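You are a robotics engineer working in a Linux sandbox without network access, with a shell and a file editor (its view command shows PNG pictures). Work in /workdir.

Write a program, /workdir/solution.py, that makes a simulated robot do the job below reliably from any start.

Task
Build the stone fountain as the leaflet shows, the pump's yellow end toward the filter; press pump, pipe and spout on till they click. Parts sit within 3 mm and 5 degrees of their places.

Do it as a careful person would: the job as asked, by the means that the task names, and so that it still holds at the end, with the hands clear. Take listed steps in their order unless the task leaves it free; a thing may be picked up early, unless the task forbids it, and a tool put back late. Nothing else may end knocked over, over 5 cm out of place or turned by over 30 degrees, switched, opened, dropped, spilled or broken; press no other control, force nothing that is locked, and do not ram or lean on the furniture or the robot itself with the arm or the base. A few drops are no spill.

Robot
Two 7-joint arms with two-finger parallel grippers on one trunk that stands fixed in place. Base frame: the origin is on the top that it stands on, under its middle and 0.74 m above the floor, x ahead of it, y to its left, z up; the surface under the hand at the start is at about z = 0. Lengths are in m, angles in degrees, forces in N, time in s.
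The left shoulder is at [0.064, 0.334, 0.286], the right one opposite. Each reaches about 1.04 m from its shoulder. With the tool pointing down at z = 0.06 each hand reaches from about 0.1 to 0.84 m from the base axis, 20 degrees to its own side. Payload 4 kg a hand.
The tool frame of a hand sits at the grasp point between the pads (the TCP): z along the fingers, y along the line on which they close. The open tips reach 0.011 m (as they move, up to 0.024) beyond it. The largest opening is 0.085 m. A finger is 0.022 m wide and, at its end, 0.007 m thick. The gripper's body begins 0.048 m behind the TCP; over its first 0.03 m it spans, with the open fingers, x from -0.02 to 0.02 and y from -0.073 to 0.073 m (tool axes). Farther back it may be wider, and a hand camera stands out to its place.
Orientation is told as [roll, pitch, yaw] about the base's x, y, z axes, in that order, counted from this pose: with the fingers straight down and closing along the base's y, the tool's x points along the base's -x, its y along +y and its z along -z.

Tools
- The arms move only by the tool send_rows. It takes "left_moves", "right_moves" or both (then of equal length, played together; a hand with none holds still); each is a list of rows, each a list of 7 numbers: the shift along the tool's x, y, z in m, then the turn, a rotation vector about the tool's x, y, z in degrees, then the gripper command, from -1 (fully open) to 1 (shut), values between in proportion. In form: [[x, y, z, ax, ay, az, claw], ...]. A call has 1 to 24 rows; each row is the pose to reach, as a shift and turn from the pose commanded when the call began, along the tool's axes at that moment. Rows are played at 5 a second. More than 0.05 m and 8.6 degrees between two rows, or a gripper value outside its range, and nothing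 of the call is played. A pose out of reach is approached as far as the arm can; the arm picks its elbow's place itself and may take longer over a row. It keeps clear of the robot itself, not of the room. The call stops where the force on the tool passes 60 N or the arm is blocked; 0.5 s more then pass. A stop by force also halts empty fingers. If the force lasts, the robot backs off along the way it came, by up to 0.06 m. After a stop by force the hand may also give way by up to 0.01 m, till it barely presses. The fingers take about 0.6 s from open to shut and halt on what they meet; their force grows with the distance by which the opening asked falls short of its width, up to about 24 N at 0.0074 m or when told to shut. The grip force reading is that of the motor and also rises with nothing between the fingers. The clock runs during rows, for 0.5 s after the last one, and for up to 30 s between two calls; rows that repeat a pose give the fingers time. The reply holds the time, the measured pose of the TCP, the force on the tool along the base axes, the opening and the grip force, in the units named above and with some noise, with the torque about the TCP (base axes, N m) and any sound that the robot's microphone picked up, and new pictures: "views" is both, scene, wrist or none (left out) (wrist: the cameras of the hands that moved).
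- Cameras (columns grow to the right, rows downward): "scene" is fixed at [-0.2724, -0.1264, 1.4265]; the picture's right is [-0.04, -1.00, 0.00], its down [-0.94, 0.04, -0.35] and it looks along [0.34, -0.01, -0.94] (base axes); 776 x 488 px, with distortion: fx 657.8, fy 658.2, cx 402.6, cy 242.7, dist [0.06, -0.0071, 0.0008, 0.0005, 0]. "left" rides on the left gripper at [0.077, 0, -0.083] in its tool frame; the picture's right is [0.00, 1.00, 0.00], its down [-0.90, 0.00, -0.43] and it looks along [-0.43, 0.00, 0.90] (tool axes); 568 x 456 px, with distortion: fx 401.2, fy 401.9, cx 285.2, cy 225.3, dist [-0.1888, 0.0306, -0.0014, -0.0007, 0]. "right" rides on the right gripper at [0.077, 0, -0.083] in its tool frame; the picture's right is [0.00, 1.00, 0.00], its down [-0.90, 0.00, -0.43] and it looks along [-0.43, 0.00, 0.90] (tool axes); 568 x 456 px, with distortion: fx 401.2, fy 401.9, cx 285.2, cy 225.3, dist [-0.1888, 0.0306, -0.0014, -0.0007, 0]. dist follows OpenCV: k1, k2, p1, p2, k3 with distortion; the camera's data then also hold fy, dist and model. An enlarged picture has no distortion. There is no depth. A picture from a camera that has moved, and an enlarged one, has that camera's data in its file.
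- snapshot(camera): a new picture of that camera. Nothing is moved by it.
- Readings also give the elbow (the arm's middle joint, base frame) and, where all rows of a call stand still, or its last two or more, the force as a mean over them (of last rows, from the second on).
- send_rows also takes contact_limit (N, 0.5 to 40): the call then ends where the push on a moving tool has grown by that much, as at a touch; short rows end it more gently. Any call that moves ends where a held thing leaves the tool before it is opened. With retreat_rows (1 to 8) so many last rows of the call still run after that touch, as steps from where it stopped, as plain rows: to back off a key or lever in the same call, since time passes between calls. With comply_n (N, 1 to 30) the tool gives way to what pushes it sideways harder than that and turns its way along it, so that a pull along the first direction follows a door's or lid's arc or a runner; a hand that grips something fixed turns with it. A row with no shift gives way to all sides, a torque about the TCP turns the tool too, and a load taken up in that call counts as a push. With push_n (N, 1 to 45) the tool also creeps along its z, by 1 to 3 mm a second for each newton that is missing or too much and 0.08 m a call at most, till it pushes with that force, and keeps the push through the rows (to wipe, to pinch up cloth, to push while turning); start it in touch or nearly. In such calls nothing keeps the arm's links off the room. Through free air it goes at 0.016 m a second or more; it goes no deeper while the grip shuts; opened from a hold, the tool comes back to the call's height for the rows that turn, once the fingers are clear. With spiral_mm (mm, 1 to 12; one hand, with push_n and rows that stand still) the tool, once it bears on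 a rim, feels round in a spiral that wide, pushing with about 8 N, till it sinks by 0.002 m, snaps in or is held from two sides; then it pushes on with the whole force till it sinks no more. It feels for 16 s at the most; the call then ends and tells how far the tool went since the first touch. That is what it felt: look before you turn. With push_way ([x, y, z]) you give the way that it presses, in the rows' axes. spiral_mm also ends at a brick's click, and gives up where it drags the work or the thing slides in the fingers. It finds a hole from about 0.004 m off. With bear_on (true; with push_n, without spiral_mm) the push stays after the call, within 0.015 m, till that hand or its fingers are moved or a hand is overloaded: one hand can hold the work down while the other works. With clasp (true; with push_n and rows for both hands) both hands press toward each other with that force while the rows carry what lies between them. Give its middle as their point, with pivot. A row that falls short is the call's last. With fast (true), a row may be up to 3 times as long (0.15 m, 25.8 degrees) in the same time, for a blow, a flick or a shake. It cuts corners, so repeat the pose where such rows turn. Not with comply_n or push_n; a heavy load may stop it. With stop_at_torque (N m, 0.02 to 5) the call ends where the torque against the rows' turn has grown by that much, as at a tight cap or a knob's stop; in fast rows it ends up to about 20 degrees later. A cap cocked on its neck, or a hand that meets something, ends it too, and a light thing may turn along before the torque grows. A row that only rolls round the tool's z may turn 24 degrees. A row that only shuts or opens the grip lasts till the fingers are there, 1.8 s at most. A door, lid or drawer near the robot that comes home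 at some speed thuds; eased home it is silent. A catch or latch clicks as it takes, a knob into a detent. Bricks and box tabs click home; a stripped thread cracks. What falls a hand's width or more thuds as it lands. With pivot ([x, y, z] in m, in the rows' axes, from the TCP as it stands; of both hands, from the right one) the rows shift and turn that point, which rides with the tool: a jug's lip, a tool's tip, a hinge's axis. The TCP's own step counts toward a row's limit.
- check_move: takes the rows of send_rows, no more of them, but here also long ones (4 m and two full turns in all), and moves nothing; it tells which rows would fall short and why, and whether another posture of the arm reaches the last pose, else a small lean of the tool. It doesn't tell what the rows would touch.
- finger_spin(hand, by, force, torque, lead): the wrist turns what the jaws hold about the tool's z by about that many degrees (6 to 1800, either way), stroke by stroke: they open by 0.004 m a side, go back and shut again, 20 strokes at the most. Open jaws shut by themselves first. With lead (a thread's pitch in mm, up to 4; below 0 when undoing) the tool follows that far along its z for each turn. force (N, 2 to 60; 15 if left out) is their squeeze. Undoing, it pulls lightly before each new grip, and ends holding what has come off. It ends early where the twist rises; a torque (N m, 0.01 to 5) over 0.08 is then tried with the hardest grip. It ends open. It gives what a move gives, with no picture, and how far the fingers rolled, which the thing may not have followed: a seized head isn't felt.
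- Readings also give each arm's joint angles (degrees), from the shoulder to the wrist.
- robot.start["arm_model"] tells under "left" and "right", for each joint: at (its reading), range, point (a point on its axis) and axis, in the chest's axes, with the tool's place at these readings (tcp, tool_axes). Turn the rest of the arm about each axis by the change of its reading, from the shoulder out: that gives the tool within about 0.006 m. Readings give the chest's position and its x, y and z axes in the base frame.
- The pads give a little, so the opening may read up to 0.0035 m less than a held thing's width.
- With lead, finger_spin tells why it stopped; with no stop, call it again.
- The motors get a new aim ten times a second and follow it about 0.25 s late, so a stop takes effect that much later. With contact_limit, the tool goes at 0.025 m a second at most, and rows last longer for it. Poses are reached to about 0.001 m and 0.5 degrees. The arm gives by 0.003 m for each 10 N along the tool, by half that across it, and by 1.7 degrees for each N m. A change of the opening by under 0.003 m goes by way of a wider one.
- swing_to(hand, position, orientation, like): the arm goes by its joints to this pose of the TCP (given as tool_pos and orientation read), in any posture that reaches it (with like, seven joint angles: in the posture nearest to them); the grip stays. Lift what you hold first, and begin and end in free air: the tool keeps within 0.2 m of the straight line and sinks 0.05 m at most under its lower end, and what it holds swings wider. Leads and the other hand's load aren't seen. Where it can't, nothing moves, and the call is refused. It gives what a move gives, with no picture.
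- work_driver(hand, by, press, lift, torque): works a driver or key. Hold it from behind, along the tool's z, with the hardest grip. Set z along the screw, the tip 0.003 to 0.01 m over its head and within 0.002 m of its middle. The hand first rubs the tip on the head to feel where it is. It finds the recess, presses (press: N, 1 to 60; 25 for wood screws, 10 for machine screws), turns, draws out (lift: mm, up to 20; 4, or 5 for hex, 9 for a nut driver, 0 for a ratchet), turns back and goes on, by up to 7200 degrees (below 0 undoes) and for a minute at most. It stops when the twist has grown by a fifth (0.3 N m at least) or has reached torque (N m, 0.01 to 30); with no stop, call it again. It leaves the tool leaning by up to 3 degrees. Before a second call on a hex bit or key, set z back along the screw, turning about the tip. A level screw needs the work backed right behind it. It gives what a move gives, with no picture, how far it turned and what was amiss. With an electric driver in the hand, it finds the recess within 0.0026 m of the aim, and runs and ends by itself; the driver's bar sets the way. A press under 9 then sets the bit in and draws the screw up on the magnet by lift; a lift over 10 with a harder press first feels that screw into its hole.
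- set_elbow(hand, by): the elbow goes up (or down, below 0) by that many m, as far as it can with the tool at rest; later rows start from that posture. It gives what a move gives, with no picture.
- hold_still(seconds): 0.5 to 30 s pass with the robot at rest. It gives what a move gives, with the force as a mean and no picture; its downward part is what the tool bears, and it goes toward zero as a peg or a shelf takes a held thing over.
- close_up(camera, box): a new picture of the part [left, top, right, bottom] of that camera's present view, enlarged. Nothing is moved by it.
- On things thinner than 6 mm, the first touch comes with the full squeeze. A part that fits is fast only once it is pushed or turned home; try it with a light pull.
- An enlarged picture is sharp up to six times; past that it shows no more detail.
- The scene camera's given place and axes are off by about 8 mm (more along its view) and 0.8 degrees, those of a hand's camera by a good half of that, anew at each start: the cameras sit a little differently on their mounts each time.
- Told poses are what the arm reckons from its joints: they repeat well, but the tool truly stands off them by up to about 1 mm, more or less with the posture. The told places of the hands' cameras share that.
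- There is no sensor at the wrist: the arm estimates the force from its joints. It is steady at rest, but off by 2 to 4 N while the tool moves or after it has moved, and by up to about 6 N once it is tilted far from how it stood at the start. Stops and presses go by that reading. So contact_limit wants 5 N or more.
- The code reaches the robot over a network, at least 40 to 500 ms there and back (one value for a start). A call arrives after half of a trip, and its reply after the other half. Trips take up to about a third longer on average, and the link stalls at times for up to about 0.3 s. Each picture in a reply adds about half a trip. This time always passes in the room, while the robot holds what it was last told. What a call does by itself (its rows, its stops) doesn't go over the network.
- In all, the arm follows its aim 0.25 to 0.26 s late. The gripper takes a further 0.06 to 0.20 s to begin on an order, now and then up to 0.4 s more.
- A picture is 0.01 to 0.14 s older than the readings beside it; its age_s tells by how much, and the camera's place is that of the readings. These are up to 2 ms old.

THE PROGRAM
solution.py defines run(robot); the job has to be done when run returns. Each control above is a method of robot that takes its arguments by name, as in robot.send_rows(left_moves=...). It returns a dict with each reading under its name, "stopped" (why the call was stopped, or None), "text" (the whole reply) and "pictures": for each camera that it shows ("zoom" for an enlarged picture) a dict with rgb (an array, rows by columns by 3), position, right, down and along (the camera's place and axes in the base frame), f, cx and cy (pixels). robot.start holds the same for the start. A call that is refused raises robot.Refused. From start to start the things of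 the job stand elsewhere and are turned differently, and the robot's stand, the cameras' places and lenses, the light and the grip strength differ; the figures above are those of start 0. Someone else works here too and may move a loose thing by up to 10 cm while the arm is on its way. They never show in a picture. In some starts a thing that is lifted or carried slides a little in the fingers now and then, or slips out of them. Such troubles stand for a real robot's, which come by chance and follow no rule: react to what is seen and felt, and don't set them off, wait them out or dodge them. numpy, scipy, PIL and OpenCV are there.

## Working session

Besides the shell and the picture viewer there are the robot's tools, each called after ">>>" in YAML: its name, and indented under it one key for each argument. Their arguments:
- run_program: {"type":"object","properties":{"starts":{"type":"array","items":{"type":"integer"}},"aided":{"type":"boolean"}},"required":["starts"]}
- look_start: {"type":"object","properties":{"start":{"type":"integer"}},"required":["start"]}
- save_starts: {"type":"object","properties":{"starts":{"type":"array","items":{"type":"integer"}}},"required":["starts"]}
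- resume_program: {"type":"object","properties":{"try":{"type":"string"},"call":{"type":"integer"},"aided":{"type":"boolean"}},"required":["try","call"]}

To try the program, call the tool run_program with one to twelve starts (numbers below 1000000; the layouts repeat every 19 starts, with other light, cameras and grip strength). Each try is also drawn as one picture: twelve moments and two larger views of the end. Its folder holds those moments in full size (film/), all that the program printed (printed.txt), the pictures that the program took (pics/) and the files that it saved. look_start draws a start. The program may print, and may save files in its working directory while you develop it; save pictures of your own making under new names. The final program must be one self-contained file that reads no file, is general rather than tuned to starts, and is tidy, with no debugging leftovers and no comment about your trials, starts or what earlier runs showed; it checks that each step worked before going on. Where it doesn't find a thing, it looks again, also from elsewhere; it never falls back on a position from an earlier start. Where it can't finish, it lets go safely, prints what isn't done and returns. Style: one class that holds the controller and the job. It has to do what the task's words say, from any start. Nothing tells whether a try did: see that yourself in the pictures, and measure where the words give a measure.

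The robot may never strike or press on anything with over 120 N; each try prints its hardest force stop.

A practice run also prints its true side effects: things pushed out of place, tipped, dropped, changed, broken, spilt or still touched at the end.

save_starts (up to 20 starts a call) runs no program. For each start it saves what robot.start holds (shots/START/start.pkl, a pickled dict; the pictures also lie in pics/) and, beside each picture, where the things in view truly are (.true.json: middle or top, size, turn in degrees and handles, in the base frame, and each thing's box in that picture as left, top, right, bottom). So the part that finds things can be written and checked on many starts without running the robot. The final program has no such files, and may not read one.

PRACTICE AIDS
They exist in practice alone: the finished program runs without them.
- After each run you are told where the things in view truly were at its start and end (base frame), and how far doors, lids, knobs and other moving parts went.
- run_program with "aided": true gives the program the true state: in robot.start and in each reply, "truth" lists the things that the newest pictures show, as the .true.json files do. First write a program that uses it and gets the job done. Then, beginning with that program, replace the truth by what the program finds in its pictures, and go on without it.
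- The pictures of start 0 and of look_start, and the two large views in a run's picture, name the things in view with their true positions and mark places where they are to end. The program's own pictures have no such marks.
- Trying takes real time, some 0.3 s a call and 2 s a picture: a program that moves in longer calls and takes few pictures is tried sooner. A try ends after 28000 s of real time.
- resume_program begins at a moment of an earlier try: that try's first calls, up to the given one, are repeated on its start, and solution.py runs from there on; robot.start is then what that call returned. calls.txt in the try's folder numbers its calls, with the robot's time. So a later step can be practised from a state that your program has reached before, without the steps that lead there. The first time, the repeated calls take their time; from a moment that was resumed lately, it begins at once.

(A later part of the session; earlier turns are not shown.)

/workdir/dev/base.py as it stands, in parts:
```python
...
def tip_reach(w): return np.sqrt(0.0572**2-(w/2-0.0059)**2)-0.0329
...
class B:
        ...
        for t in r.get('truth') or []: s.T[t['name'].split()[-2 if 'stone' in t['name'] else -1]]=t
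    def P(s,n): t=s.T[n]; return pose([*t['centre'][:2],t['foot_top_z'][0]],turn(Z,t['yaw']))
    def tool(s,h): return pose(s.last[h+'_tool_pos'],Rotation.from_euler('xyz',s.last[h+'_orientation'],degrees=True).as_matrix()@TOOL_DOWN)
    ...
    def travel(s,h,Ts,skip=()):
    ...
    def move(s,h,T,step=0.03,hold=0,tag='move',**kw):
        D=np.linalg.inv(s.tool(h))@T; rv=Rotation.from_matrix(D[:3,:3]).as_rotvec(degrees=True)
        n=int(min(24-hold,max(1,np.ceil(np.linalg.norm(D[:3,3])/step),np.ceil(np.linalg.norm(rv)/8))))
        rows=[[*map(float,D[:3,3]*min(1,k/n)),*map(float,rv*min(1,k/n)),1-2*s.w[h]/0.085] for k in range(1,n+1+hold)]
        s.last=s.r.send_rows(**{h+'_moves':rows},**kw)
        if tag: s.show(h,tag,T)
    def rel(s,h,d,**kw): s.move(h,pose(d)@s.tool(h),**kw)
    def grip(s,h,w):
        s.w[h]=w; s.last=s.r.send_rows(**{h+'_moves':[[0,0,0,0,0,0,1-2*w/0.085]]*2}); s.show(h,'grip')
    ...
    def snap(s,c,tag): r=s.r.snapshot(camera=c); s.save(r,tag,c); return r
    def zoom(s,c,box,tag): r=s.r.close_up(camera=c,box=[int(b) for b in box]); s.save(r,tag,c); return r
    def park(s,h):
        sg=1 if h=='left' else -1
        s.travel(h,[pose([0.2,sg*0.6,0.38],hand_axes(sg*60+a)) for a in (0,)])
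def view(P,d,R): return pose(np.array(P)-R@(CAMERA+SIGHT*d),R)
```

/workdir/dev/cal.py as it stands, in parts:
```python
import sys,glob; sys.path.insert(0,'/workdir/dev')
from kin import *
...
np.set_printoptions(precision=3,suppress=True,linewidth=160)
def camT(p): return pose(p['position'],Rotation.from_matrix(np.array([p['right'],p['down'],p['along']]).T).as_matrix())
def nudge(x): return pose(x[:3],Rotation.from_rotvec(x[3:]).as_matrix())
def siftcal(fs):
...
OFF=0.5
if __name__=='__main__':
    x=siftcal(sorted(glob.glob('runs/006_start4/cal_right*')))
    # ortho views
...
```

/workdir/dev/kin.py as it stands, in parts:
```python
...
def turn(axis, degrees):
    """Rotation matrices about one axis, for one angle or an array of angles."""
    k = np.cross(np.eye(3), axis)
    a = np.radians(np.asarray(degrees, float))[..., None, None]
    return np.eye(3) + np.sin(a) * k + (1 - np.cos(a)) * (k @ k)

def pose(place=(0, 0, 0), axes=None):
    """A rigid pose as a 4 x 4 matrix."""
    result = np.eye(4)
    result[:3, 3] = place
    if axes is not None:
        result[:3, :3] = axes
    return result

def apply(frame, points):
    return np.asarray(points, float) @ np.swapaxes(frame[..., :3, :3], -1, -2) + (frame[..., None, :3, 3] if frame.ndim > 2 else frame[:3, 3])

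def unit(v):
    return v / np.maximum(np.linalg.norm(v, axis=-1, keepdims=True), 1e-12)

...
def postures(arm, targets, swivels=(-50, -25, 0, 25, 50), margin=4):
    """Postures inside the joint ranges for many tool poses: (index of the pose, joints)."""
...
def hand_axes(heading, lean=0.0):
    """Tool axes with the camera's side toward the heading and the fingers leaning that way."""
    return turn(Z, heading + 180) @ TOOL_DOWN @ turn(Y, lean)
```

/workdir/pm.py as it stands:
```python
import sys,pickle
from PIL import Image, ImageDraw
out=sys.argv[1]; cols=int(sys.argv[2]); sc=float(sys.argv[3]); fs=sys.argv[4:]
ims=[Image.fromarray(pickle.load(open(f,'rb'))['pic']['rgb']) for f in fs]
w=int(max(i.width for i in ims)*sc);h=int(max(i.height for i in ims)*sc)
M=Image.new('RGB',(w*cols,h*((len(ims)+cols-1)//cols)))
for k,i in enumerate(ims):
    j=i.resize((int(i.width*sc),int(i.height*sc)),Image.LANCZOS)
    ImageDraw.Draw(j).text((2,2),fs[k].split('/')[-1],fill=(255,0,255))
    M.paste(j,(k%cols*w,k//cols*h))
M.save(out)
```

View /workdir/pics/a.png

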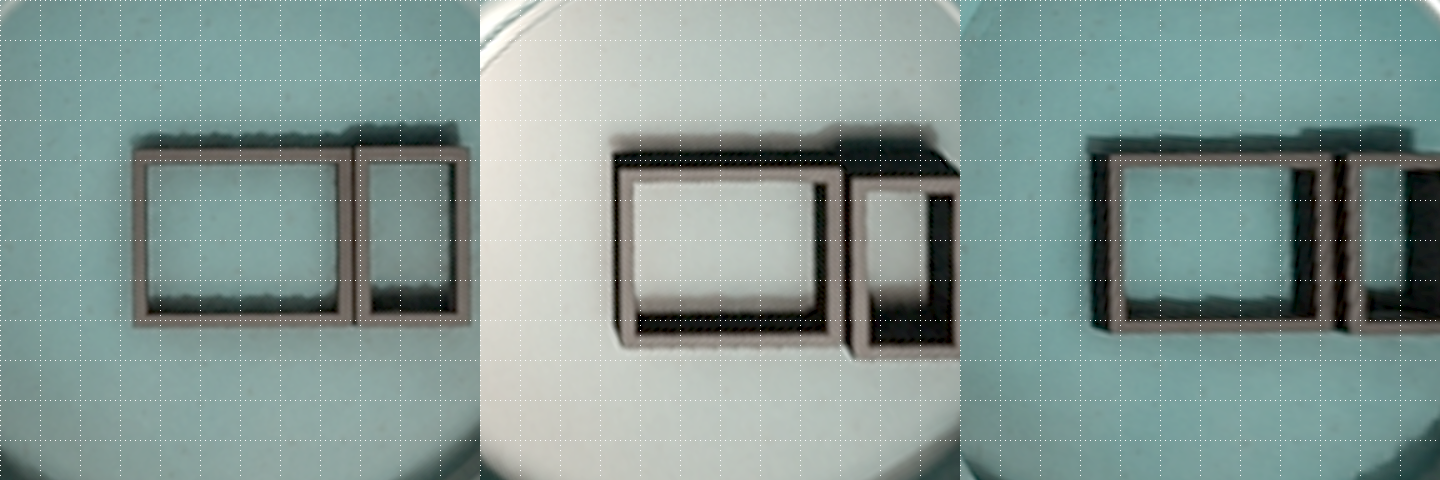

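```bash
cd /workdir; cat > dev/vis.py <<'E'
from kin import *
import cv2
from types import SimpleNamespace
from scipy.spatial import ConvexHull
from scipy import ndimage

def nudge(change):
    """The pose for a shift (3 numbers) and a rotation vector (3 numbers)."""
    return pose(change[:3], Rotation.from_rotvec(change[3:]).as_matrix())

def solid(points, edges=True):
    """A convex piece, from points in mm: it shows its outline and hides what is behind it."""
    hull = ConvexHull(np.asarray(points, float) / 1000)
    return SimpleNamespace(points=hull.points[hull.vertices], planes=np.unique(hull.equations.round(6), axis=0), edges=edges)

def rings(profile, sides=48):
    """Points of a turned shape, from (radius, height) pairs."""
    return np.vstack([turn(Z, np.arange(sides) * 360 / sides) @ [r, 0, z] for r, z in profile])

def circle(radius, height):
    """A round edge, such as the mouth of a hole."""
    return SimpleNamespace(points=rings([(radius, height)]) / 1000, planes=None, edges=True)

def block(low, high, bevel=0.0):
    """Points of a box with rounded edges."""
    ways = np.array([(x, y, z) for x in range(3) for y in range(3) for z in range(3) if max(x, y, z) == 2])
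    signs = np.array([(x, y, z) for x in (-1, 1) for y in (-1, 1) for z in (-1, 1)])
    corner = np.subtract(high, low) / 2 - bevel + bevel * unit(ways)
    return (np.add(low, high) / 2 + signs[:, None] * corner).reshape(-1, 3)

def project(view, points):
    local = apply(np.linalg.inv(view.pose), points)
    return local[..., :2] / np.maximum(local[..., 2:], 1e-3) * view.f + view.centre

def crosses(planes, eye, points, beyond):
    """Whether the sight lines from the eye to the points (or on past them) cut a convex piece."""
    start = planes[:, :3] @ eye + planes[:, 3]
    slope = (points - eye) @ planes[:, :3].T
    at = -start / np.where(slope == 0, 1e-12, slope)
    enter = np.where(slope < 0, at, 0).max(1)
    leave = np.where(slope >= 0, at, np.inf).min(1)
    return (enter < leave) & (beyond | (enter < 0.995))

def outline(shape, frame, view, count=160):
    """Points on the edges that the view shows of a shape, and their outward normals in the picture."""
    loops = []
    for piece in shape:
        if piece.edges:
            pixels = project(view, apply(frame, piece.points))
            order = cv2.convexHull(pixels.astype(np.float32), returnPoints=False)[:, 0]
            order = np.append(order, order[0])
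            sides = np.diff(pixels[order], axis=0)
            loops.append((piece, order, sides, np.append(0, np.linalg.norm(sides, axis=1).cumsum())))
    spacing = np.clip(sum(loop[3][-1] for loop in loops) / count, 2, 8)
    camera = np.linalg.inv(frame) @ view.pose
    found = []
    for piece, order, sides, run in loops:
        at = np.arange(spacing / 2, min(run[-1], 20000), spacing)
        points = np.stack([np.interp(at, run, piece.points[order, k]) for k in range(3)], 1)
        normals = unit(sides[np.searchsorted(run, at) - 1, ::-1] * [1, -1])
        outside = points + 0.0007 * normals @ camera[:3, :2].T
        pixels = project(view, apply(frame, points))
        seen = ((pixels > 3) & (pixels < np.array(view.rgb.shape[1::-1]) - 4)).all(1)
        for other in shape:
            if other is not piece and other.planes is not None and piece.planes is not None:
                seen &= ~crosses(other.planes, camera[:3, 3], outside, other.edges)
        for other, place in view.hiding:
            back = np.linalg.inv(place)
            seen &= ~crosses(other.planes, apply(back, view.pose[:3, 3]), apply(back @ frame, outside), False)
        found.append(np.hstack([points, normals])[seen])
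    found = np.vstack(found)
    return found[:, :3], found[:, 3:]

def edge_strength(view, pixels, normals, span):
    """Relative contrast across the outline at each offset from -span to span pixels."""
    offsets = np.arange(-span - 1, span + 2)[None, :, None]
    colours = 0
    for side in (-2, 0, 2):
        at = (pixels + side * normals[:, ::-1] * [1, -1])[:, None] + offsets * normals[:, None]
        colours += cv2.remap(view.rgb, at.astype(np.float32), None, cv2.INTER_LINEAR, borderMode=cv2.BORDER_REPLICATE) / 3
    change = colours[:, 2:] - colours[:, :-2]
    level = ndimage.uniform_filter1d(colours[:, 1:-1], 11, axis=1) + 10
    change = change / level
    grey = change.mean(2, keepdims=True)
    return np.sqrt(grey[..., 0] ** 2 + 4 * ((change - grey) ** 2).sum(2))

def peaks(strength, expected, width):
    """For each profile, the offset of the best edge near the expected one, and how clear it is."""
    span = strength.shape[1] // 2
    before, here, after = strength[:, :-2], strength[:, 1:-1], strength[:, 2:]
    offset = np.arange(1 - span, span) + np.clip(0.5 * (after - before) / np.maximum(2 * here - before - after, 1e-6), -0.5, 0.5)
    clear = np.where((here >= before) & (here > after), here ** 2 / (here ** 2 + 0.15 ** 2), 0)
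    best = (np.arange(len(here)), (clear * np.exp(-0.5 * ((offset - expected[:, None]) / width) ** 2)).argmax(1))
    return offset[best], clear[best]

def load(f, C=np.eye(4)):
    import pickle
    d = pickle.load(open(f, 'rb')); p = d['pic']
    T = pose(p['position'], Rotation.from_matrix(np.array([p['right'], p['down'], p['along']]).T).as_matrix())
    return SimpleNamespace(told=T, pose=T @ C, f=p['f'], centre=np.array([p['cx'], p['cy']]) - 0.5, rgb=cv2.GaussianBlur(p['rgb'].astype('f4'), (0, 0), 0.7), hiding=[], d=d)

def draw(view, shape, frame):
    im = (255 * (view.rgb / 255).clip(0,1) ** 0.7).astype('u1').copy(); p, n = outline(shape, frame, view)
    for u in project(view, apply(frame, p)): cv2.circle(im, tuple(np.round(u * 16).astype(int).tolist()), 16, (255, 0, 255), -1, cv2.LINE_AA, 4)
    return im

def sheet(ims, f, cols=4, sc=0.66):
    ims = [cv2.resize(i, None, fx=sc*568/i.shape[1], fy=sc*568/i.shape[1], interpolation=cv2.INTER_AREA) for i in ims]
    h = max(i.shape[0] for i in ims); w = max(i.shape[1] for i in ims); M = np.zeros((h * -(-len(ims) // cols), w * cols, 3), 'u1')
    for k, i in enumerate(ims): M[k // cols * h:k // cols * h + i.shape[0], k % cols * w:k % cols * w + i.shape[1]] = i
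    cv2.imwrite(f, M[..., ::-1])
E
cat > dev/shapefit.py <<'E'
import sys,glob; sys.path.insert(0,'/workdir/dev')
from vis import *
np.set_printoptions(precision=2,suppress=True,linewidth=160)
def frame4(x0,x1,hy,w,z0,z1): return [block((x0,-hy,z0),(x0+w,hy,z1)),block((x1-w,-hy,z0),(x1,hy,z1)),block((x0,-hy,z0),(x1,-hy+w,z1)),block((x0,hy-w,z0),(x1,hy,z1))]
def stone(p,h):
    a=np.radians(np.arange(0,360,7.5)); r=1+sum(p[2*k+4]/100*np.cos(m*a)+p[2*k+5]/100*np.sin(m*a) for k,m in enumerate((1,3,4,5)))+p[12]/100*np.sin(2*a)
    o=np.c_[p[0]*r*np.cos(a),p[1]*r*np.sin(a)]
    return [np.vstack([np.c_[o*s,np.full(len(o),z)] for s,z in[(1-p[2]/100,0),(1,p[3]),(1,h-p[3]),(1-p[2]/100,h)]]),('c',p[13],h-0.5)]
MOD={'basin':(lambda p:[rings([(110,p[0]),(110,p[1]),(p[2],64),(p[3],30)],72)],[50,61,107,106]),
 'cradle':(lambda p:frame4(-p[0],p[0],p[1],p[2],p[3],p[4])+frame4(p[5],p[6],p[7],p[2],p[3],p[8]),[27,22,3,12,20,28.5,56,22,24]),
 'pump':(lambda p:[block((-23,-p[0],0),(p[1],p[0],p[2]),p[3]),block((p[4],-p[5],0),(p[8],p[5],p[6]),p[3]),rings([(p[7],30),(p[7],p[10]-1),(p[7]-1,p[10])],24)+[p[9],0,0]],[18,20,30,2,17,18,30,4.5,23,0,41]),
 'spout':(lambda p:[rings([(p[0],0),(p[0],15)]),rings([(p[0],13),(p[1],p[2]),(p[3],p[4])]),('c',p[5],p[4])],[8.5,13.5,17,14.5,23,13]),
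 'cover':(lambda p:[rings([(p[4],0),(p[4],p[0])],96),('c',p[1],p[2]),('c',p[3],p[2])],[3,16,19,7,96]),
 'pipe':(lambda p:[rings([(p[0],0),(p[0],p[1])]),('c',p[2],p[1])],[6,119,4.8]),
 'black':(lambda p:stone(p,23),[51.5,28.5,8,5]+[0]*9+[7]),'red':(lambda p:stone(p,21.3),[42.5,26.5,8,5]+[0]*9+[7]),'green':(lambda p:stone(p,19.7),[33.5,23,8,5]+[0]*9+[7]),'white':(lambda p:stone(p,18),[25.5,19.5,8,5]+[0]*9+[7])}
def mk(n,p): return [circle(*x[1:]) if isinstance(x,tuple) else solid(x) for x in MOD[n][0](p)]
def raw(n,p): return [rings([x[1:]])/1000 if isinstance(x,tuple) else x/1000 for x in MOD[n][0](p)]
def run(names,files,C,freeC,widths=(8,5,3,2,1.5,1.5,1),key=None,pr=3):
    V=[load(f) for f in files]; t=V[0].d['truth'][key or names[0]]; F0=pose([*t['centre'][:2],t['foot_top_z'][0]],turn(Z,t['yaw']))
    p0=np.concatenate([MOD[n][1] for n in names]).astype(float); sp=np.cumsum([len(MOD[n][1]) for n in names])[:-1]; m=len(p0)
    sig=np.r_[np.full(m,pr),3,3,0.01,0.01,0.01,0.3,np.tile([5,5,5,.5,.5,.5],2)*(1 if freeC else 1e-3),np.tile([.3,.3,.3,.04,.04,.04],len(V))]; x=np.zeros(len(sig)); U=np.array([1e-3]*3+[np.pi/180]*3)
    def un(x):
        for k,v in enumerate(V): h=v.d['hand']; o=m+(6 if h=='left' else 12); v.pose=v.told@nudge((C[h]+x[o:o+6]+x[m+18+6*k:m+24+6*k])*U)
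        return np.split(p0+x[:m],sp),F0@nudge(x[m:m+6]*U)
    for w in widths:
        ps,F=un(x); obs=[]
        for v in V:
            for a,(n,p) in enumerate(zip(names,ps)):
                P,N=outline(mk(n,p),F,v,300); px=project(v,apply(F,P)); off,cl=peaks(edge_strength(v,px,N,24),np.zeros(len(P)),w)
                sup=np.stack([(N@project(v,apply(F,r)).T).max(1) for r in raw(n,p)],1); d=(px*N).sum(1)
                obs.append((v,a,N,np.abs(sup-d[:,None]).argmin(1),d+off,np.sqrt(cl/(1+(off/w)**2))))
        def res(x):
            ps,F=un(x); R=[raw(n,p) for n,p in zip(names,ps)]
            return np.concatenate([(np.stack([(N@project(v,apply(F,r)).T).max(1) for r in R[a]],1)[np.arange(len(N)),k]-d)*c/w for v,a,N,k,d,c in obs]+[x/sig])
        r=res(x); J=np.stack([(res(x+1e-3*e)-r)/1e-3 for e in np.eye(len(x))],1); x=x-np.linalg.lstsq(J,r,rcond=None)[0]
    ps,F=un(x); print(names,*ps,'pose',x[m:m+6],'rms',r.std().round(2))
    if freeC: C['left']=C['left']+x[m+6:m+12]; C['right']=C['right']+x[m+12:m+18]; print(C); print(x[m+18:].reshape(-1,6))
    return [draw(v,mk(names[-1],ps[-1]),F) for v in V],ps
if __name__=='__main__':
    D='runs/006_start4/'; C={'left':np.zeros(6),'right':np.array([.67,-2.95,0,-.087,-.22,.436])}
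    ims=run(['basin','cradle'],sorted(glob.glob(D+'basin*')),C,True,(5,5,4,3,3,2,2,1.5,1,1,.7,.7),pr=1.5)[0][:2]
    for n in['pump','spout','cover','pipe','black','red','green','white']: ims+=run([n],sorted(glob.glob(D+n+'*')),C,False,(3,2,1.5,1,1) if n in('cover','pipe','spout') else (8,8,5,5,3,2,1.5,1.5,1))[0][:2]
    sheet(ims[2:],'pics/a.png')
E
time python dev/shapefit.py
```

```text
['basin', 'cradle'] [ 50.71  61.07 107.54 108.45] [26.76 22.12  2.69 14.41 17.2  28.87 56.2  22.09 20.93] pose [ 0.01  0.88 -0.   -0.    0.   -0.21] rms 0.58
{'left': array([-5.51, -8.13, -3.61, -1.61,  0.92, -1.18]), 'right': array([ 2.87, -3.83, -1.57, -0.2 , -0.51,  1.2 ])}
[[ 0.52 -0.49 -0.2   0.04  0.05  0.  ]
 [-0.55  0.06 -0.05 -0.03 -0.04 -0.  ]
 [-0.22  0.56 -0.58 -0.04  0.01 -0.01]
 [ 0.23 -0.16  0.82  0.01 -0.01  0.  ]
 [ 0.    0.15  0.3  -0.01  0.    0.01]
 [-0.01 -0.37 -0.41 -0.   -0.   -0.  ]
 [ 0.25 -0.03  0.41  0.01  0.03  0.01]
 [-0.23  0.24 -0.3  -0.01 -0.04 -0.02]]
['pump'] [16.68 20.05 29.3   2.97 19.11 16.65 27.8   4.5  26.64 -0.   41.  ] pose [-0.33  1.97  0.    0.   -0.   -0.61] rms 0.47
['spout'] [ 8.27 13.29 17.47 14.49 23.37 12.95] pose [ 0.42  0.01 -0.   -0.   -0.    0.05] rms 0.47
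['cover'] [ -1.53  14.92  22.12   6.39 100.68] pose [ 0.12  0.   -0.    0.   -0.   -0.  ] rms 0.62
['pipe'] [  6.19 119.34   4.86] pose [ 0.03  0.21  0.   -0.   -0.   -0.  ] rms 0.43
['black'] [53.15 28.98 11.48  6.94 -0.73 -2.27 -0.54 -1.47 -2.32  0.3   1.11  0.53 -1.42  7.3 ] pose [-0.13 -0.17 -0.   -0.    0.    0.14] rms 0.57
['red'] [43.8  26.63 11.72  5.72  0.61 -0.02 -0.   -1.84 -2.5   0.04 -0.63  1.55 -0.13  6.94] pose [ 0.34 -0.5  -0.   -0.   -0.   -0.02] rms 0.6
['green'] [34.61 23.79 12.08  4.97  0.48 -1.02  2.89 -0.22 -2.2   0.11  0.28 -0.35 -0.37  6.93] pose [-1.53  0.65 -0.    0.    0.   -0.24] rms 0.56
['white'] [26.59 20.35 13.2   5.32 -0.08  0.54  1.89  2.03 -2.32  0.17  0.78 -0.27 -0.23  6.82] pose [-0.33 -0.01 -0.    0.    0.   -0.28] rms 0.57
real	0m9.278s
user	0m14.251s
sys	0m0.069s
```

View /workdir/pics/a.png

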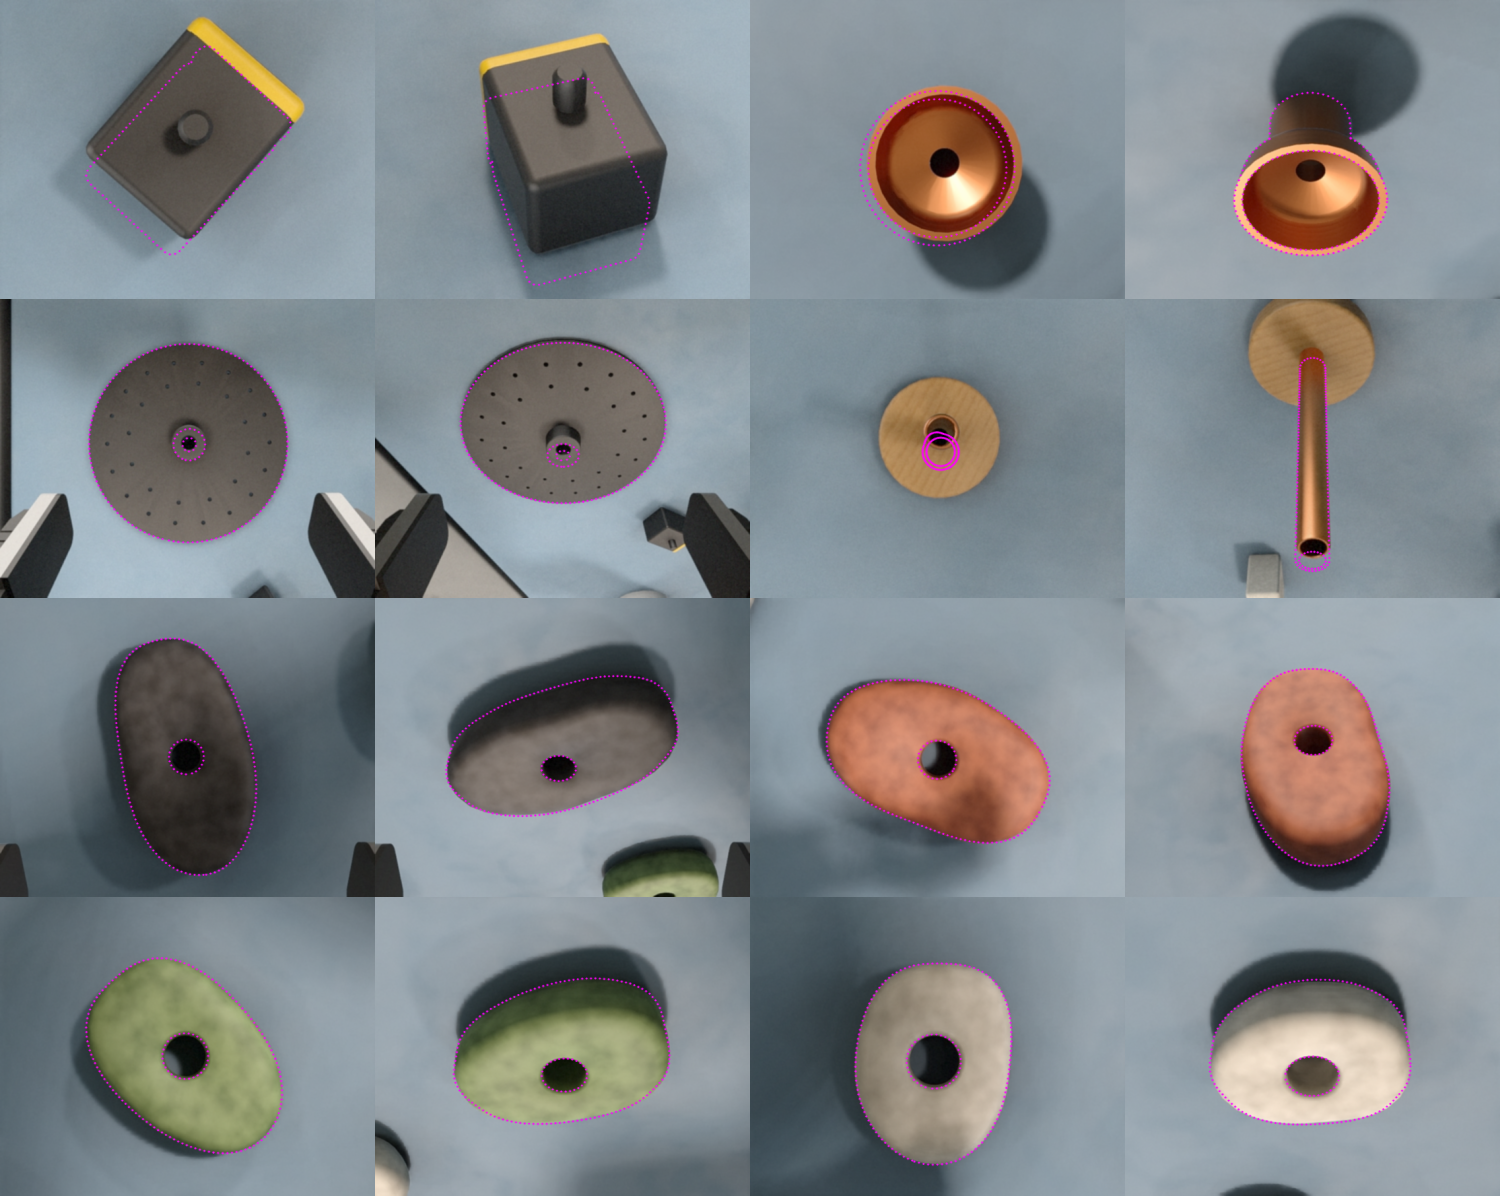

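```bash
cd /workdir; cat >> dev/base.py <<'E'
def grasp(z,h,w,heading,lean,xy=(0,0)):
    s,c=np.sin(np.radians(lean)),np.cos(np.radians(lean)); a=-0.007*s; b=(h-(0.011-abs(a))*abs(s))/c
    R=hand_axes(heading,lean); return pose(np.array([*xy,z])-R@[a,0,tip_reach(w)-b],R)
UP=lambda d:pose([0,0,d])
def pick(b,h,n,Gs,w,goal,lift=0.1,over=0.1):
    P=b.P(n); Gs=[G for G in Gs if len(postures(b.arms[h],np.array([UP(over)@goal@G]),margin=10)[0]) and len(postures(b.arms[h],np.array([P@G]),margin=8)[0])]
    T=b.travel(h,[UP(0.06)@P@G for G in Gs]); G=np.linalg.inv(P)@UP(-0.06)@T
    b.grip(h,min(0.085,w+0.02)); b.zoom(h,[60,60,508,420],n+'_pre'); b.move(h,P@G,step=0.02); b.move(h,P@G,hold=1); b.grip(h,0); b.rel(h,[0,0,lift],step=0.015); b.zoom(h,[60,96,508,456],n+'_held'); print(b.T[n]); return G
def calib(b,h):
    L=b.P('leaflet'); sg=1 if h=='left' else -1; aim=apply(L,[-0.08*sg,-0.065,0.045]); d=aim-b.arms[h].points[0]; h0=np.degrees(np.arctan2(d[1],d[0]))
    for k,(hd,ln,dist,off) in enumerate([(-90,25,0.25,0.04),(-45,45,0.36,-0.05),(0,15,0.24,-0.03),(0,55,0.26,0.04),(45,40,0.24,-0.04),(90,25,0.36,0.05)]):
        for f in (1,0.7,0.4):
            if b.travel(h,[view(aim+[0,off,0],dist,hand_axes(h0+hd*f,35+(ln-35)*f))]) is not None: b.snap(h,f'cal_{h}_{k}'); break
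E
cat > solution.py <<'E'
import sys; sys.path.insert(0,'/workdir/dev')
from base import *
def run(robot):
    b=B(robot)
    b.park('left'); calib(b,'right'); h='right'
    L=np.array(b.T['leaflet']['centre'])
    b.travel(h,[view(L+[-0.065,-0.15,-0.088],0.22,hand_axes(180,0))]); b.zoom(h,[285-125,225-100,285+125,225+100],f'leaf0')
    b.park('right'); calib(b,'left'); h='left'
    for n,c in(('cradle',apply(b.P('basin'),[0.015,0,0.015])),):
        for k,(hds,ln) in enumerate([(range(-180,180,20),25.5),(range(-20,21,10),-10),(range(70,111,10),-10),(range(-110,-69,10),-10)]):
            if b.travel(h,[view(c,0.22,hand_axes(a,ln)) for a in hds]+([view(c,0.22,hand_axes(a+180,60)) for a in hds] if ln<0 else [])) is None: continue
            w=105; b.zoom(h,[285-w*1.245,225-w,285+w*1.245,225+w],f'{n}_{h}_{k}')
    goal=b.P('basin')@UP(0.012)
    G=pick(b,h,'pump',[grasp(0.022,0.011,0.036,a,15) for a in(0,180)],0.036,goal)
    b.travel(h,[UP(0.09)@goal@G],skip=('pump',)); b.zoom(h,[0,0,568,456],'pump_over')
    b.move(h,UP(0.015)@goal@G); b.move(h,UP(0.015)@goal@G,hold=1); b.zoom(h,[60,96,508,456],'pump_near'); print(b.T['pump'])
    b.move(h,UP(-0.01)@goal@G,step=0.002,contact_limit=6); print(b.last['text'][:300]); b.snap(h,'t'); print(b.T['pump'])
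    for k in range(10):
        b.rel(h,[0,0,-0.0015],hold=2)
        if b.last[h+'_contact_force'][2]>35: break
    b.snap(h,'t'); print(b.T['pump'])
E
```

```text
(no output)
```

>>> run_program:
  starts: [4]
  aided: true

```text
start 4: the program ran to its end; ended at 159 s after 70 calls; force stops 0; side effects: fountain pump is still touched; picture: runs/007_start4/film.png
truly, at the start (base frame, m): fountain basin middle [0.367, -0.086, 0.032], turned -101.0 degrees; filter block middle [0.115, 0.179, 0.016], turned -107.0 degrees; basin cover middle [0.453, 0.337, 0.01], turned 171.0 degrees; large black stone middle [0.422, -0.357, 0.012], turned 92.0 degrees; red stone middle [0.172, -0.224, 0.011], turned 167.0 degrees; green stone middle [0.302, -0.374, 0.01], turned 85.0 degrees; small white stone middle [0.273, -0.273, 0.009], turned 74.0 degrees; cordless pump middle [0.287, 0.261, 0.021], turned -141.0 degrees; copper pipe middle [0.265, 0.096, 0.071], turned 93.0 degrees; copper spout middle [0.483, -0.254, 0.012], turned -38.0 degrees; leaflet middle [0.63, -0.191, 0.133], turned -91.0 degrees; peg stand middle [0.265, 0.096, 0.015], turned 93.0 degrees
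truly, at the end (base frame, m): fountain basin middle [0.367, -0.086, 0.032], turned -101.0 degrees; filter block middle [0.115, 0.179, 0.016], turned -107.0 degrees; basin cover middle [0.453, 0.337, 0.01], turned 171.0 degrees; large black stone middle [0.422, -0.357, 0.012], turned 92.0 degrees; red stone middle [0.172, -0.224, 0.011], turned 167.0 degrees; green stone middle [0.302, -0.374, 0.01], turned 85.0 degrees; small white stone middle [0.273, -0.273, 0.009], turned 74.0 degrees; cordless pump middle [0.367, -0.086, 0.035], turned -101.0 degrees; copper pipe middle [0.265, 0.096, 0.071], turned 93.0 degrees; copper spout middle [0.483, -0.254, 0.012], turned -38.0 degrees; peg stand middle [0.265, 0.096, 0.015], turned 93.0 degrees; leaflet middle [0.63, -0.191, 0.133], turned -91.0 degrees
0.3677, -0.0835, 0.0623] F [-0.7, -3.7, -0.5] o 0.036 26.0 err [ 0.3  0.6 -0.8] [0.  0.1 0.3]  
move left 143.3 [0.3684, -0.0847, 0.0638] F [-0.6, -3.0, -1.6] o 0.036 25.5 err [ 1.  -0.6  0.7] [ 0.  -0.  -0.2]  
{'name': 'cordless pump', 'centre': [0.369, -0.086, 0.047], 'size': [0.046, 0.036, 0.041], 'yaw': -100.0, 'tilt': 0, 'foot_top_z': [0.026, 0.067]}
move left 145.9 [0.3667, -0.0849, 0.0514] F [-1.1, -3.0, -0.7] o 0.036 26.0 err [-0.7 -0.8 13.3] [ 0.   0.2 -0.3] stopped in row 9 (left hand): the force on the tool changed by as much as was asked; the commanded pose now lies on the row's line, as far along as the tool got {'heard': 'snap', 'stopped in row 9 (left hand)': "the force on the tool changed by as much as was asked; the commanded pose now lies on the row's line, as far along as the tool got"}
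time: 145.9
left_tool_pos: [0.3667, -0.0849, 0.0514]
left_orientation: [0.2, 15.0, 78.8]
left_contact_force: [-1.1, -3.0, -0.7]
left_ft_torque: [0.45, 0.05, 0.08]
left_opening: 0.036
left_finger_force: 26.0
left_joint angles: [44.4, 41.4, -2.4, 101.8, -21.8, 30.1, 73.4]
left_elbow: [0.2621, 0.1392, 
{'name': 'cordless pump', 'centre': [0.367, -0.086, 0.035], 'size': [0.046, 0.036, 0.041], 'yaw': -101.0, 'tilt': 0, 'foot_top_z': [0.014, 0.055]}
move left 147.4 [0.3668, -0.0849, 0.0514] F [-3.2, -2.9, 0.4] o 0.036 25.3 err [0.1 0.  1.5] [0. 0. 0.]  
move left 148.6 [0.3668, -0.0849, 0.0514] F [-3.8, -1.9, 3.9] o 0.036 26.2 err [0.  0.  1.5] [0. 0. 0.]  
move left 149.8 [0.3668, -0.0849, 0.0514] F [-4.5, -1.4, 5.6] o 0.036 26.2 err [0.  0.  1.5] [0. 0. 0.]  
move left 151.1 [0.3668, -0.0849, 0.0514] F [-5.3, -0.3, 9.3] o 0.036 25.7 err [0.  0.  1.5] [0. 0. 0.]  
move left 152.4 [0.3668, -0.0849, 0.0514] F [-5.9, 0.2, 11.1] o 0.036 25.7 err [0.  0.  1.5] [0. 0. 0.]  
move left 153.6 [0.3668, -0.0849, 0.0514] F [-6.7, 1.6, 14.8] o 0.036 25.5 err [0.  0.  1.5] [0. 0. 0.]  
move left 154.8 [0.3668, -0.0849, 0.0514] F [-7.1, 2.1, 16.6] o 0.036 25.9 err [0.  0.  1.5] [-0.1  0.  -0. ]  
move left 156.1 [0.3668, -0.0849, 0.0514] F [-7.0, 2.8, 19.0] o 0.036 25.9 err [0.  0.  1.5] [-0.  -0.1  0. ]  
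move left 157.3 [0.3668, -0.0848, 0.0513] F [-7.4, 4.0, 23.0] o 0.036 25.9 err [0.  0.1 1.4] [-0.2  0.   0. ]  
move left 158.5 [0.3666, -0.0846, 0.0509] F [-7.0, 2.8, 23.9] o 0.036 26.1 err [-0.2  0.2  1.1] [-0.1 -0.1  0. ]  
{'name': 'cordless pump', 'centre': [0.367, -0.086, 0.035], 'size': [0.046, 0.036, 0.041], 'yaw': -101.0, 'tilt': 0, 'foot_top_z': [0.014, 0.055]}
```

```bash
cd /workdir; d=$(ls -d runs/* | tail -1); head -n -11 $d/printed.txt | cut -c1-330; tail -18 $d/calls.txt | tr '\n' ';'; python -c "
import sys; sys.path.insert(0,'dev')
from cal import *
for h in('left','right'): siftcal(sorted(glob.glob('$d/cal_'+h+'*'))); siftcal(sorted(glob.glob('runs/00[67]*/cal_'+h+'*')))"
```

```text
no posture
no posture
no posture
no way
grip left 129.6 [0.2883, 0.2619, 0.0964] F [-0.2, -3.8, -0.6] o 0.0563 0.0   
move left 131.2 [0.2884, 0.2627, 0.0351] F [0.8, -4.9, 0.9] o 0.0563 0.1 err [-0.1  0.5 -1. ] [-0.1  0.  -0.1]  
move left 132.3 [0.2889, 0.2615, 0.037] F [0.6, -3.4, 0.2] o 0.0563 0.1 err [ 0.4 -0.7  0.9] [-0.1 -0.2 -0. ]  
grip left 133.7 [0.289, 0.2618, 0.037] F [0.4, -2.8, -1.2] o 0.036 25.4   
move left 135.8 [0.2885, 0.2625, 0.1368] F [-1.1, -4.6, -2.2] o 0.036 25.9 err [-0.5  0.7 -0.2] [0. 0. 0.]  
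{'name': 'cordless pump', 'centre': [0.288, 0.261, 0.12], 'size': [0.046, 0.036, 0.041], 'yaw': -140.0, 'tilt': 0, 'foot_top_z': [0.1, 0.141]}
move left 142.2 [0.3677, -0.0835, 0.0623] F [-0.7, -3.7, -0.5] o 0.036 26.0 err [ 0.3  0.6 -0.8] [0.  0.1 0.3]  
move left 143.3 [0.3684, -0.0847, 0.0638] F [-0.6, -3.0, -1.6] o 0.036 25.5 err [ 1.  -0.6  0.7] [ 0.  -0.  -0.2]  
{'name': 'cordless pump', 'centre': [0.369, -0.086, 0.047], 'size': [0.046, 0.036, 0.041], 'yaw': -100.0, 'tilt': 0, 'foot_top_z': [0.026, 0.067]}
move left 145.9 [0.3667, -0.0849, 0.0514] F [-1.1, -3.0, -0.7] o 0.036 26.0 err [-0.7 -0.8 13.3] [ 0.   0.2 -0.3] stopped in row 9 (left hand): the force on the tool changed by as much as was asked; the commanded pose now lies on the row's line, as far along as the tool got {'heard': 'snap', 'stopped in row 9 (left hand)': "the 
time: 145.9
left_tool_pos: [0.3667, -0.0849, 0.0514]
left_orientation: [0.2, 15.0, 78.8]
left_contact_force: [-1.1, -3.0, -0.7]
left_ft_torque: [0.45, 0.05, 0.08]
left_opening: 0.036
left_finger_force: 26.0
left_joint angles: [44.4, 41.4, -2.4, 101.8, -21.8, 30.1, 73.4]
left_elbow: [0.2621, 0.1392, 
{'name': 'cordless pump', 'centre': [0.367, -0.086, 0.035], 'size': [0.046, 0.036, 0.041], 'yaw': -101.0, 'tilt': 0, 'foot_top_z': [0.014, 0.055]}
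53 140.8 s swing_to;54 140.9 s close_up;55 142.2 s send_rows;56 143.3 s send_rows;57 143.4 s close_up;58 145.9 s send_rows;59 146.0 s snapshot;60 147.4 s send_rows;61 148.6 s send_rows;62 149.8 s send_rows;63 151.1 s send_rows;64 152.4 s send_rows;65 153.6 s send_rows;66 154.8 s send_rows;67 156.1 s send_rows;68 157.3 s send_rows;69 158.5 s send_rows;70 158.7 s snapshot;1126 8.968719634542722 [-2.104  6.359  7.203] [0.001 0.405 0.127]
2163 6.979018674340143 [-2.036  6.265  7.932] [-0.035  0.39   0.036]
419 6.9081101653655494 [ 1.421 -3.1   -0.791] [-0.06  -0.348  0.378]
4059 0.7334177705223932 [ 0.683 -2.909 -0.909] [-0.066 -0.204  0.57 ]
```

```bash
cd /workdir; d=runs/007_start4; python pm.py pics/a.png 5 0.52 $d/cal*.pkl $d/leaf0.pkl $d/cradle*[01].pkl $d/pump_*.pkl
cat > solution.py <<'E'
import sys; sys.path.insert(0,'/workdir/dev')
from base import *
def run(robot):
    b=B(robot); h='left'; b.w[h]=0
    def rep(tag):
        print(tag,np.round((b.tool(h)[:3,3]-cmd[:3,3])*1000,1),np.round(Rotation.from_matrix(b.tool(h)[:3,:3]@cmd[:3,:3].T).as_rotvec(degrees=True),1),b.last[h+'_contact_force'])
    cmd=b.tool(h)
    for k in range(3): b.last=robot.hold_still(seconds=0.5); rep(' hold')
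    for d,n in [((0,0,-.05),2),((0,0,-.02),4),((.002,0,0),1),((-.001,0,0),1),((0,.0005,0),1),((0,-.0005,0),1),((.0003,0,0),1),((0.04,0.02,0.03),3)]:
        D=cmd[:3,:3].T@d; cmd=pose(d)@cmd
        b.last=robot.send_rows(left_moves=[[*map(float,D*k/n),0,0,0,1] for k in range(1,n+1)]); rep(d)
        for k in range(3): b.last=robot.hold_still(seconds=0.5); rep(' hold')
E
```

```text
(no output)
```

View /workdir/pics/a.png

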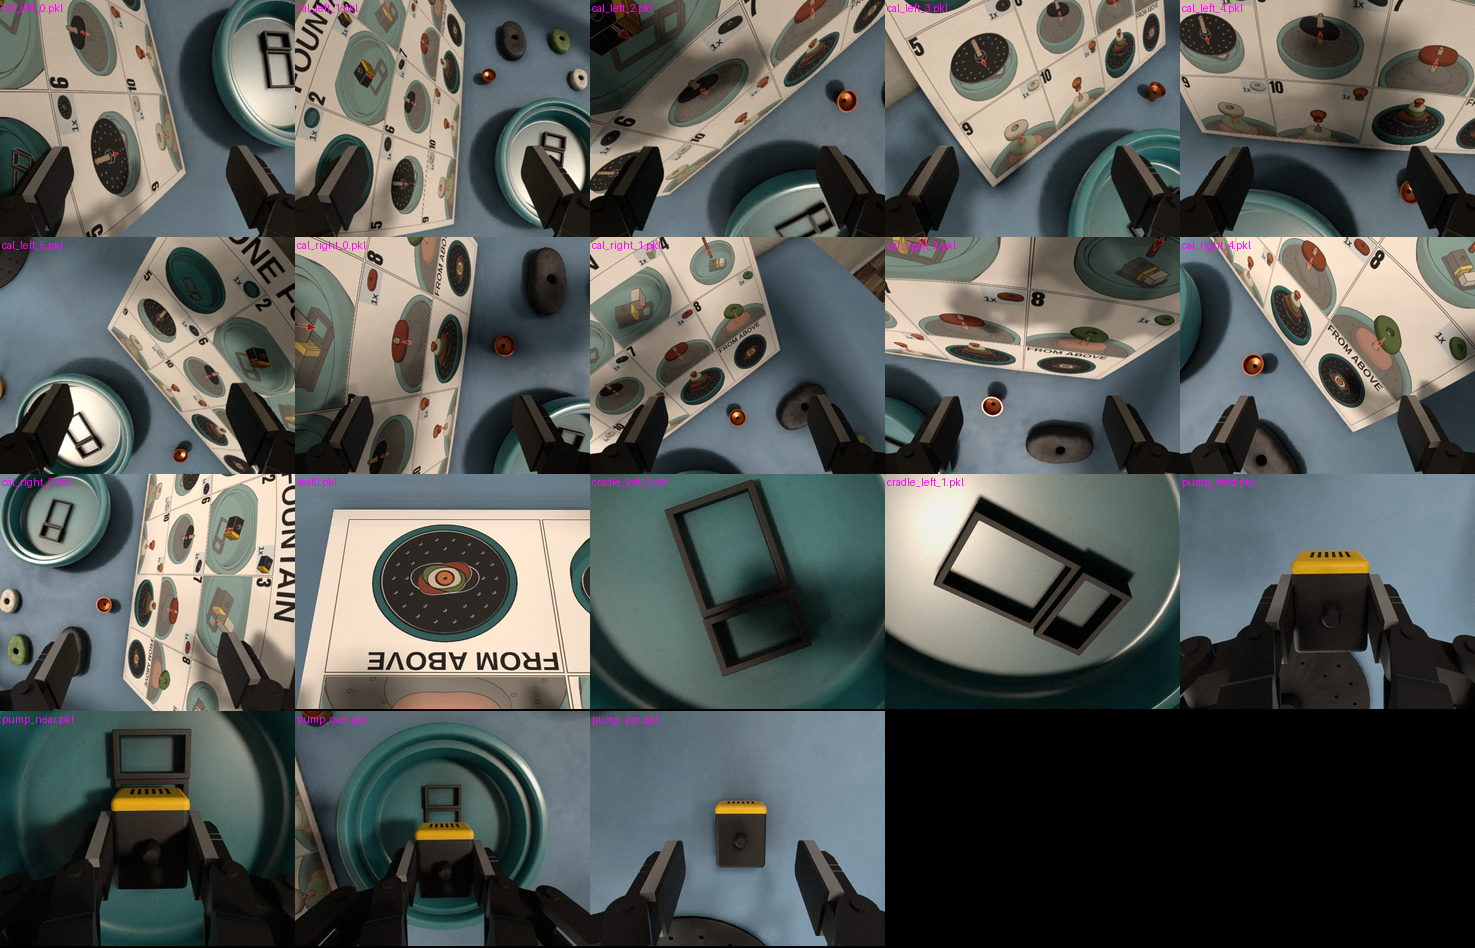

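>>> resume_program:
  try: "007_start4"
  call: 53
  aided: true

```text
start 4: the program ran to its end; ended at 180 s after 35 calls; force stops 0; side effects: fountain pump is still touched; picture: runs/008_start4/film.png
truly, at the start (base frame, m): fountain basin middle [0.367, -0.086, 0.032], turned -101.0 degrees; filter block middle [0.115, 0.179, 0.016], turned -107.0 degrees; basin cover middle [0.453, 0.337, 0.01], turned 171.0 degrees; large black stone middle [0.422, -0.357, 0.012], turned 92.0 degrees; red stone middle [0.172, -0.224, 0.011], turned 167.0 degrees; green stone middle [0.302, -0.374, 0.01], turned 85.0 degrees; small white stone middle [0.273, -0.273, 0.009], turned 74.0 degrees; cordless pump middle [0.287, 0.261, 0.021], turned -141.0 degrees; copper pipe middle [0.265, 0.096, 0.071], turned 93.0 degrees; copper spout middle [0.483, -0.254, 0.012], turned -38.0 degrees; leaflet middle [0.63, -0.191, 0.133], turned -91.0 degrees; peg stand middle [0.265, 0.096, 0.015], turned 93.0 degrees
truly, at the end (base frame, m): fountain basin middle [0.367, -0.086, 0.032], turned -101.0 degrees; filter block middle [0.115, 0.179, 0.016], turned -107.0 degrees; basin cover middle [0.453, 0.337, 0.01], turned 171.0 degrees; large black stone middle [0.422, -0.357, 0.012], turned 92.0 degrees; red stone middle [0.172, -0.224, 0.011], turned 167.0 degrees; green stone middle [0.302, -0.374, 0.01], turned 85.0 degrees; small white stone middle [0.273, -0.273, 0.009], turned 74.0 degrees; cordless pump middle [0.409, -0.066, 0.082], turned -101.0 degrees; copper pipe middle [0.265, 0.096, 0.071], turned 93.0 degrees; copper spout middle [0.483, -0.254, 0.012], turned -38.0 degrees; peg stand middle [0.265, 0.096, 0.015], turned 93.0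 degrees; leaflet middle [0.63, -0.191, 0.133], turned -91.0 degrees
 hold [ 0.9  0.5 -0.1] [0. 0. 0.] [-0.7, -1.9, -2.8]
 hold [0.9 0.4 0. ] [0. 0. 0.] [-0.8, -2.3, -3.0]
 hold [0.9 0.4 0. ] [0. 0. 0.] [-0.5, -2.3, -3.0]
(0, 0, -0.05) [ 0.9 -0.1  0.2] [-0.1  0.   0. ] [-0.4, -2.9, -1.1]
 hold [0.6 0.4 0. ] [0. 0. 0.] [-0.9, -2.0, -1.2]
 hold [ 0.5  0.4 -0.1] [0. 0. 0.] [-0.9, -2.0, -1.3]
 hold [ 0.5  0.4 -0.1] [0. 0. 0.] [-0.8, -2.1, -1.8]
(0, 0, -0.02) [ 0.7 -0.1 -0.3] [0. 0. 0.] [-0.9, -4.1, -1.5]
 hold [ 0.5 -0.2  0. ] [0. 0. 0.] [-0.4, -3.2, -1.7]
 hold [ 0.5 -0.1 -0.1] [0. 0. 0.] [-0.8, -3.5, -1.7]
 hold [ 0.5 -0.1 -0.1] [0. 0. 0.] [-0.8, -3.1, -1.6]
(0.002, 0, 0) [ 0.9  0.6 -0.1] [0. 0. 0.] [-0.1, -3.1, -0.5]
 hold [0.8 0.6 0. ] [0. 0. 0.] [0.0, -3.1, -0.8]
 hold [0.8 0.6 0. ] [0. 0. 0.] [0.1, -2.6, -1.1]
 hold [0.8 0.6 0. ] [0. 0. 0.] [0.3, -2.8, -1.2]
(-0.001, 0, 0) [0.7 0.  0.6] [0. 0. 0.] [0.3, -2.9, -0.5]
 hold [0.9 0.1 0.4] [0. 0. 0.] [0.6, -3.9, -0.6]
 hold [0.9 0.1 0.3] [0. 0. 0.] [0.6, -3.8, -0.2]
 hold [0.9 0.1 0.3] [0. 0. 0.] [1.5, -3.5, 0.1]
(0, 0.0005, 0) [0.4 0.4 0. ] [0. 0. 0.] [1.1, -3.9, -0.8]
 hold [0.5 0.2 0.1] [0. 0. 0.] [1.3, -3.3, -1.6]
 hold [0.5 0.2 0.1] [0. 0. 0.] [1.3, -3.1, -2.0]
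 hold [0.5 0.2 0.1] [0. 0. 0.] [1.5, -2.9, -2.1]
(0, -0.0005, 0) [ 1.  -0.3 -0.2] [0. 0. 0.] [-0.5, -2.9, -1.6]
 hold [ 1.  -0.1 -0.3] [0. 0. 0.] [-0.1, -3.8, -1.3]
 hold [ 0.9 -0.1 -0.3] [0. 0. 0.] [-0.2, -4.2, -1.2]
 hold [ 1.  -0.1 -0.3] [0. 0. 0.] [-0.2, -4.2, -1.1]
(0.0003, 0, 0) [ 0.7 -0.1 -0.3] [0. 0. 0.] [-0.3, -4.2, -1.2]
 hold [ 0.6 -0.1 -0.3] [0. 0. 0.] [-0.4, -4.0, -0.4]
 hold [ 0.7 -0.1 -0.3] [0. 0. 0.] [-0.7, -3.8, -0.6]
 hold [ 0.6 -0.1 -0.3] [0. 0. 0.] [-0.3, -3.5, -0.7]
(0.04, 0.02, 0.03) [0.6 0.1 0.6] [-0.1  0.   0. ] [-3.1, -2.4, -3.0]
 hold [0.4 0.1 0.3] [0. 0. 0.] [-3.0, -3.0, -2.5]
 hold [0.5 0.1 0.3] [0. 0. 0.] [-2.9, -3.4, -2.2]
 hold [0.5 0.1 0.3] [0. 0. 0.] [-2.9, -3.1, -2.1]
```

```bash
cd /workdir; cat > solution.py <<'E'
import sys; sys.path.insert(0,'/workdir/dev')
from base import *
def run(robot):
    b=B(robot)
    for h,sg in(('left',1),('right',-1)):
        b.travel(h,[pose([0.42,0.33 if sg>0 else -0.5,0.3],hand_axes(180,0))])
        b.last=robot.hold_still(seconds=0.5)
        b.zoom(h,[0,0,568,456],'f_'+h+'_all'); b.zoom(h,[0,250,230,456],'f_'+h+'_a'); b.zoom(h,[338,250,568,456],'f_'+h+'_b')
E
```

```text
(no output)
```

>>> run_program:
  starts: [4]
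  aided: true

```text
start 4: the program ran to its end; ended at 10 s after 10 calls; force stops 0; side effects: none; picture: runs/009_start4/film.png
truly, at the start (base frame, m): fountain basin middle [0.367, -0.086, 0.032], turned -101.0 degrees; filter block middle [0.115, 0.179, 0.016], turned -107.0 degrees; basin cover middle [0.453, 0.337, 0.01], turned 171.0 degrees; large black stone middle [0.422, -0.357, 0.012], turned 92.0 degrees; red stone middle [0.172, -0.224, 0.011], turned 167.0 degrees; green stone middle [0.302, -0.374, 0.01], turned 85.0 degrees; small white stone middle [0.273, -0.273, 0.009], turned 74.0 degrees; cordless pump middle [0.287, 0.261, 0.021], turned -141.0 degrees; copper pipe middle [0.265, 0.096, 0.071], turned 93.0 degrees; copper spout middle [0.483, -0.254, 0.012], turned -38.0 degrees; leaflet middle [0.63, -0.191, 0.133], turned -91.0 degrees; peg stand middle [0.265, 0.096, 0.015], turned 93.0 degrees
truly, at the end (base frame, m): fountain basin middle [0.367, -0.086, 0.032], turned -101.0 degrees; filter block middle [0.115, 0.179, 0.016], turned -107.0 degrees; basin cover middle [0.453, 0.337, 0.01], turned 171.0 degrees; large black stone middle [0.422, -0.357, 0.012], turned 92.0 degrees; red stone middle [0.172, -0.224, 0.011], turned 167.0 degrees; green stone middle [0.302, -0.374, 0.01], turned 85.0 degrees; small white stone middle [0.273, -0.273, 0.009], turned 74.0 degrees; cordless pump middle [0.287, 0.261, 0.021], turned -141.0 degrees; copper pipe middle [0.265, 0.096, 0.071], turned 93.0 degrees; copper spout middle [0.483, -0.254, 0.012], turned -38.0 degrees; peg stand middle [0.265, 0.096, 0.015], turned 93.0 degrees; leaflet middle [0.63, -0.191, 0.133], turned -91.0 degrees; pin cap middle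 [0.381, 0.665, 0.008], turned 90.0 degrees
```

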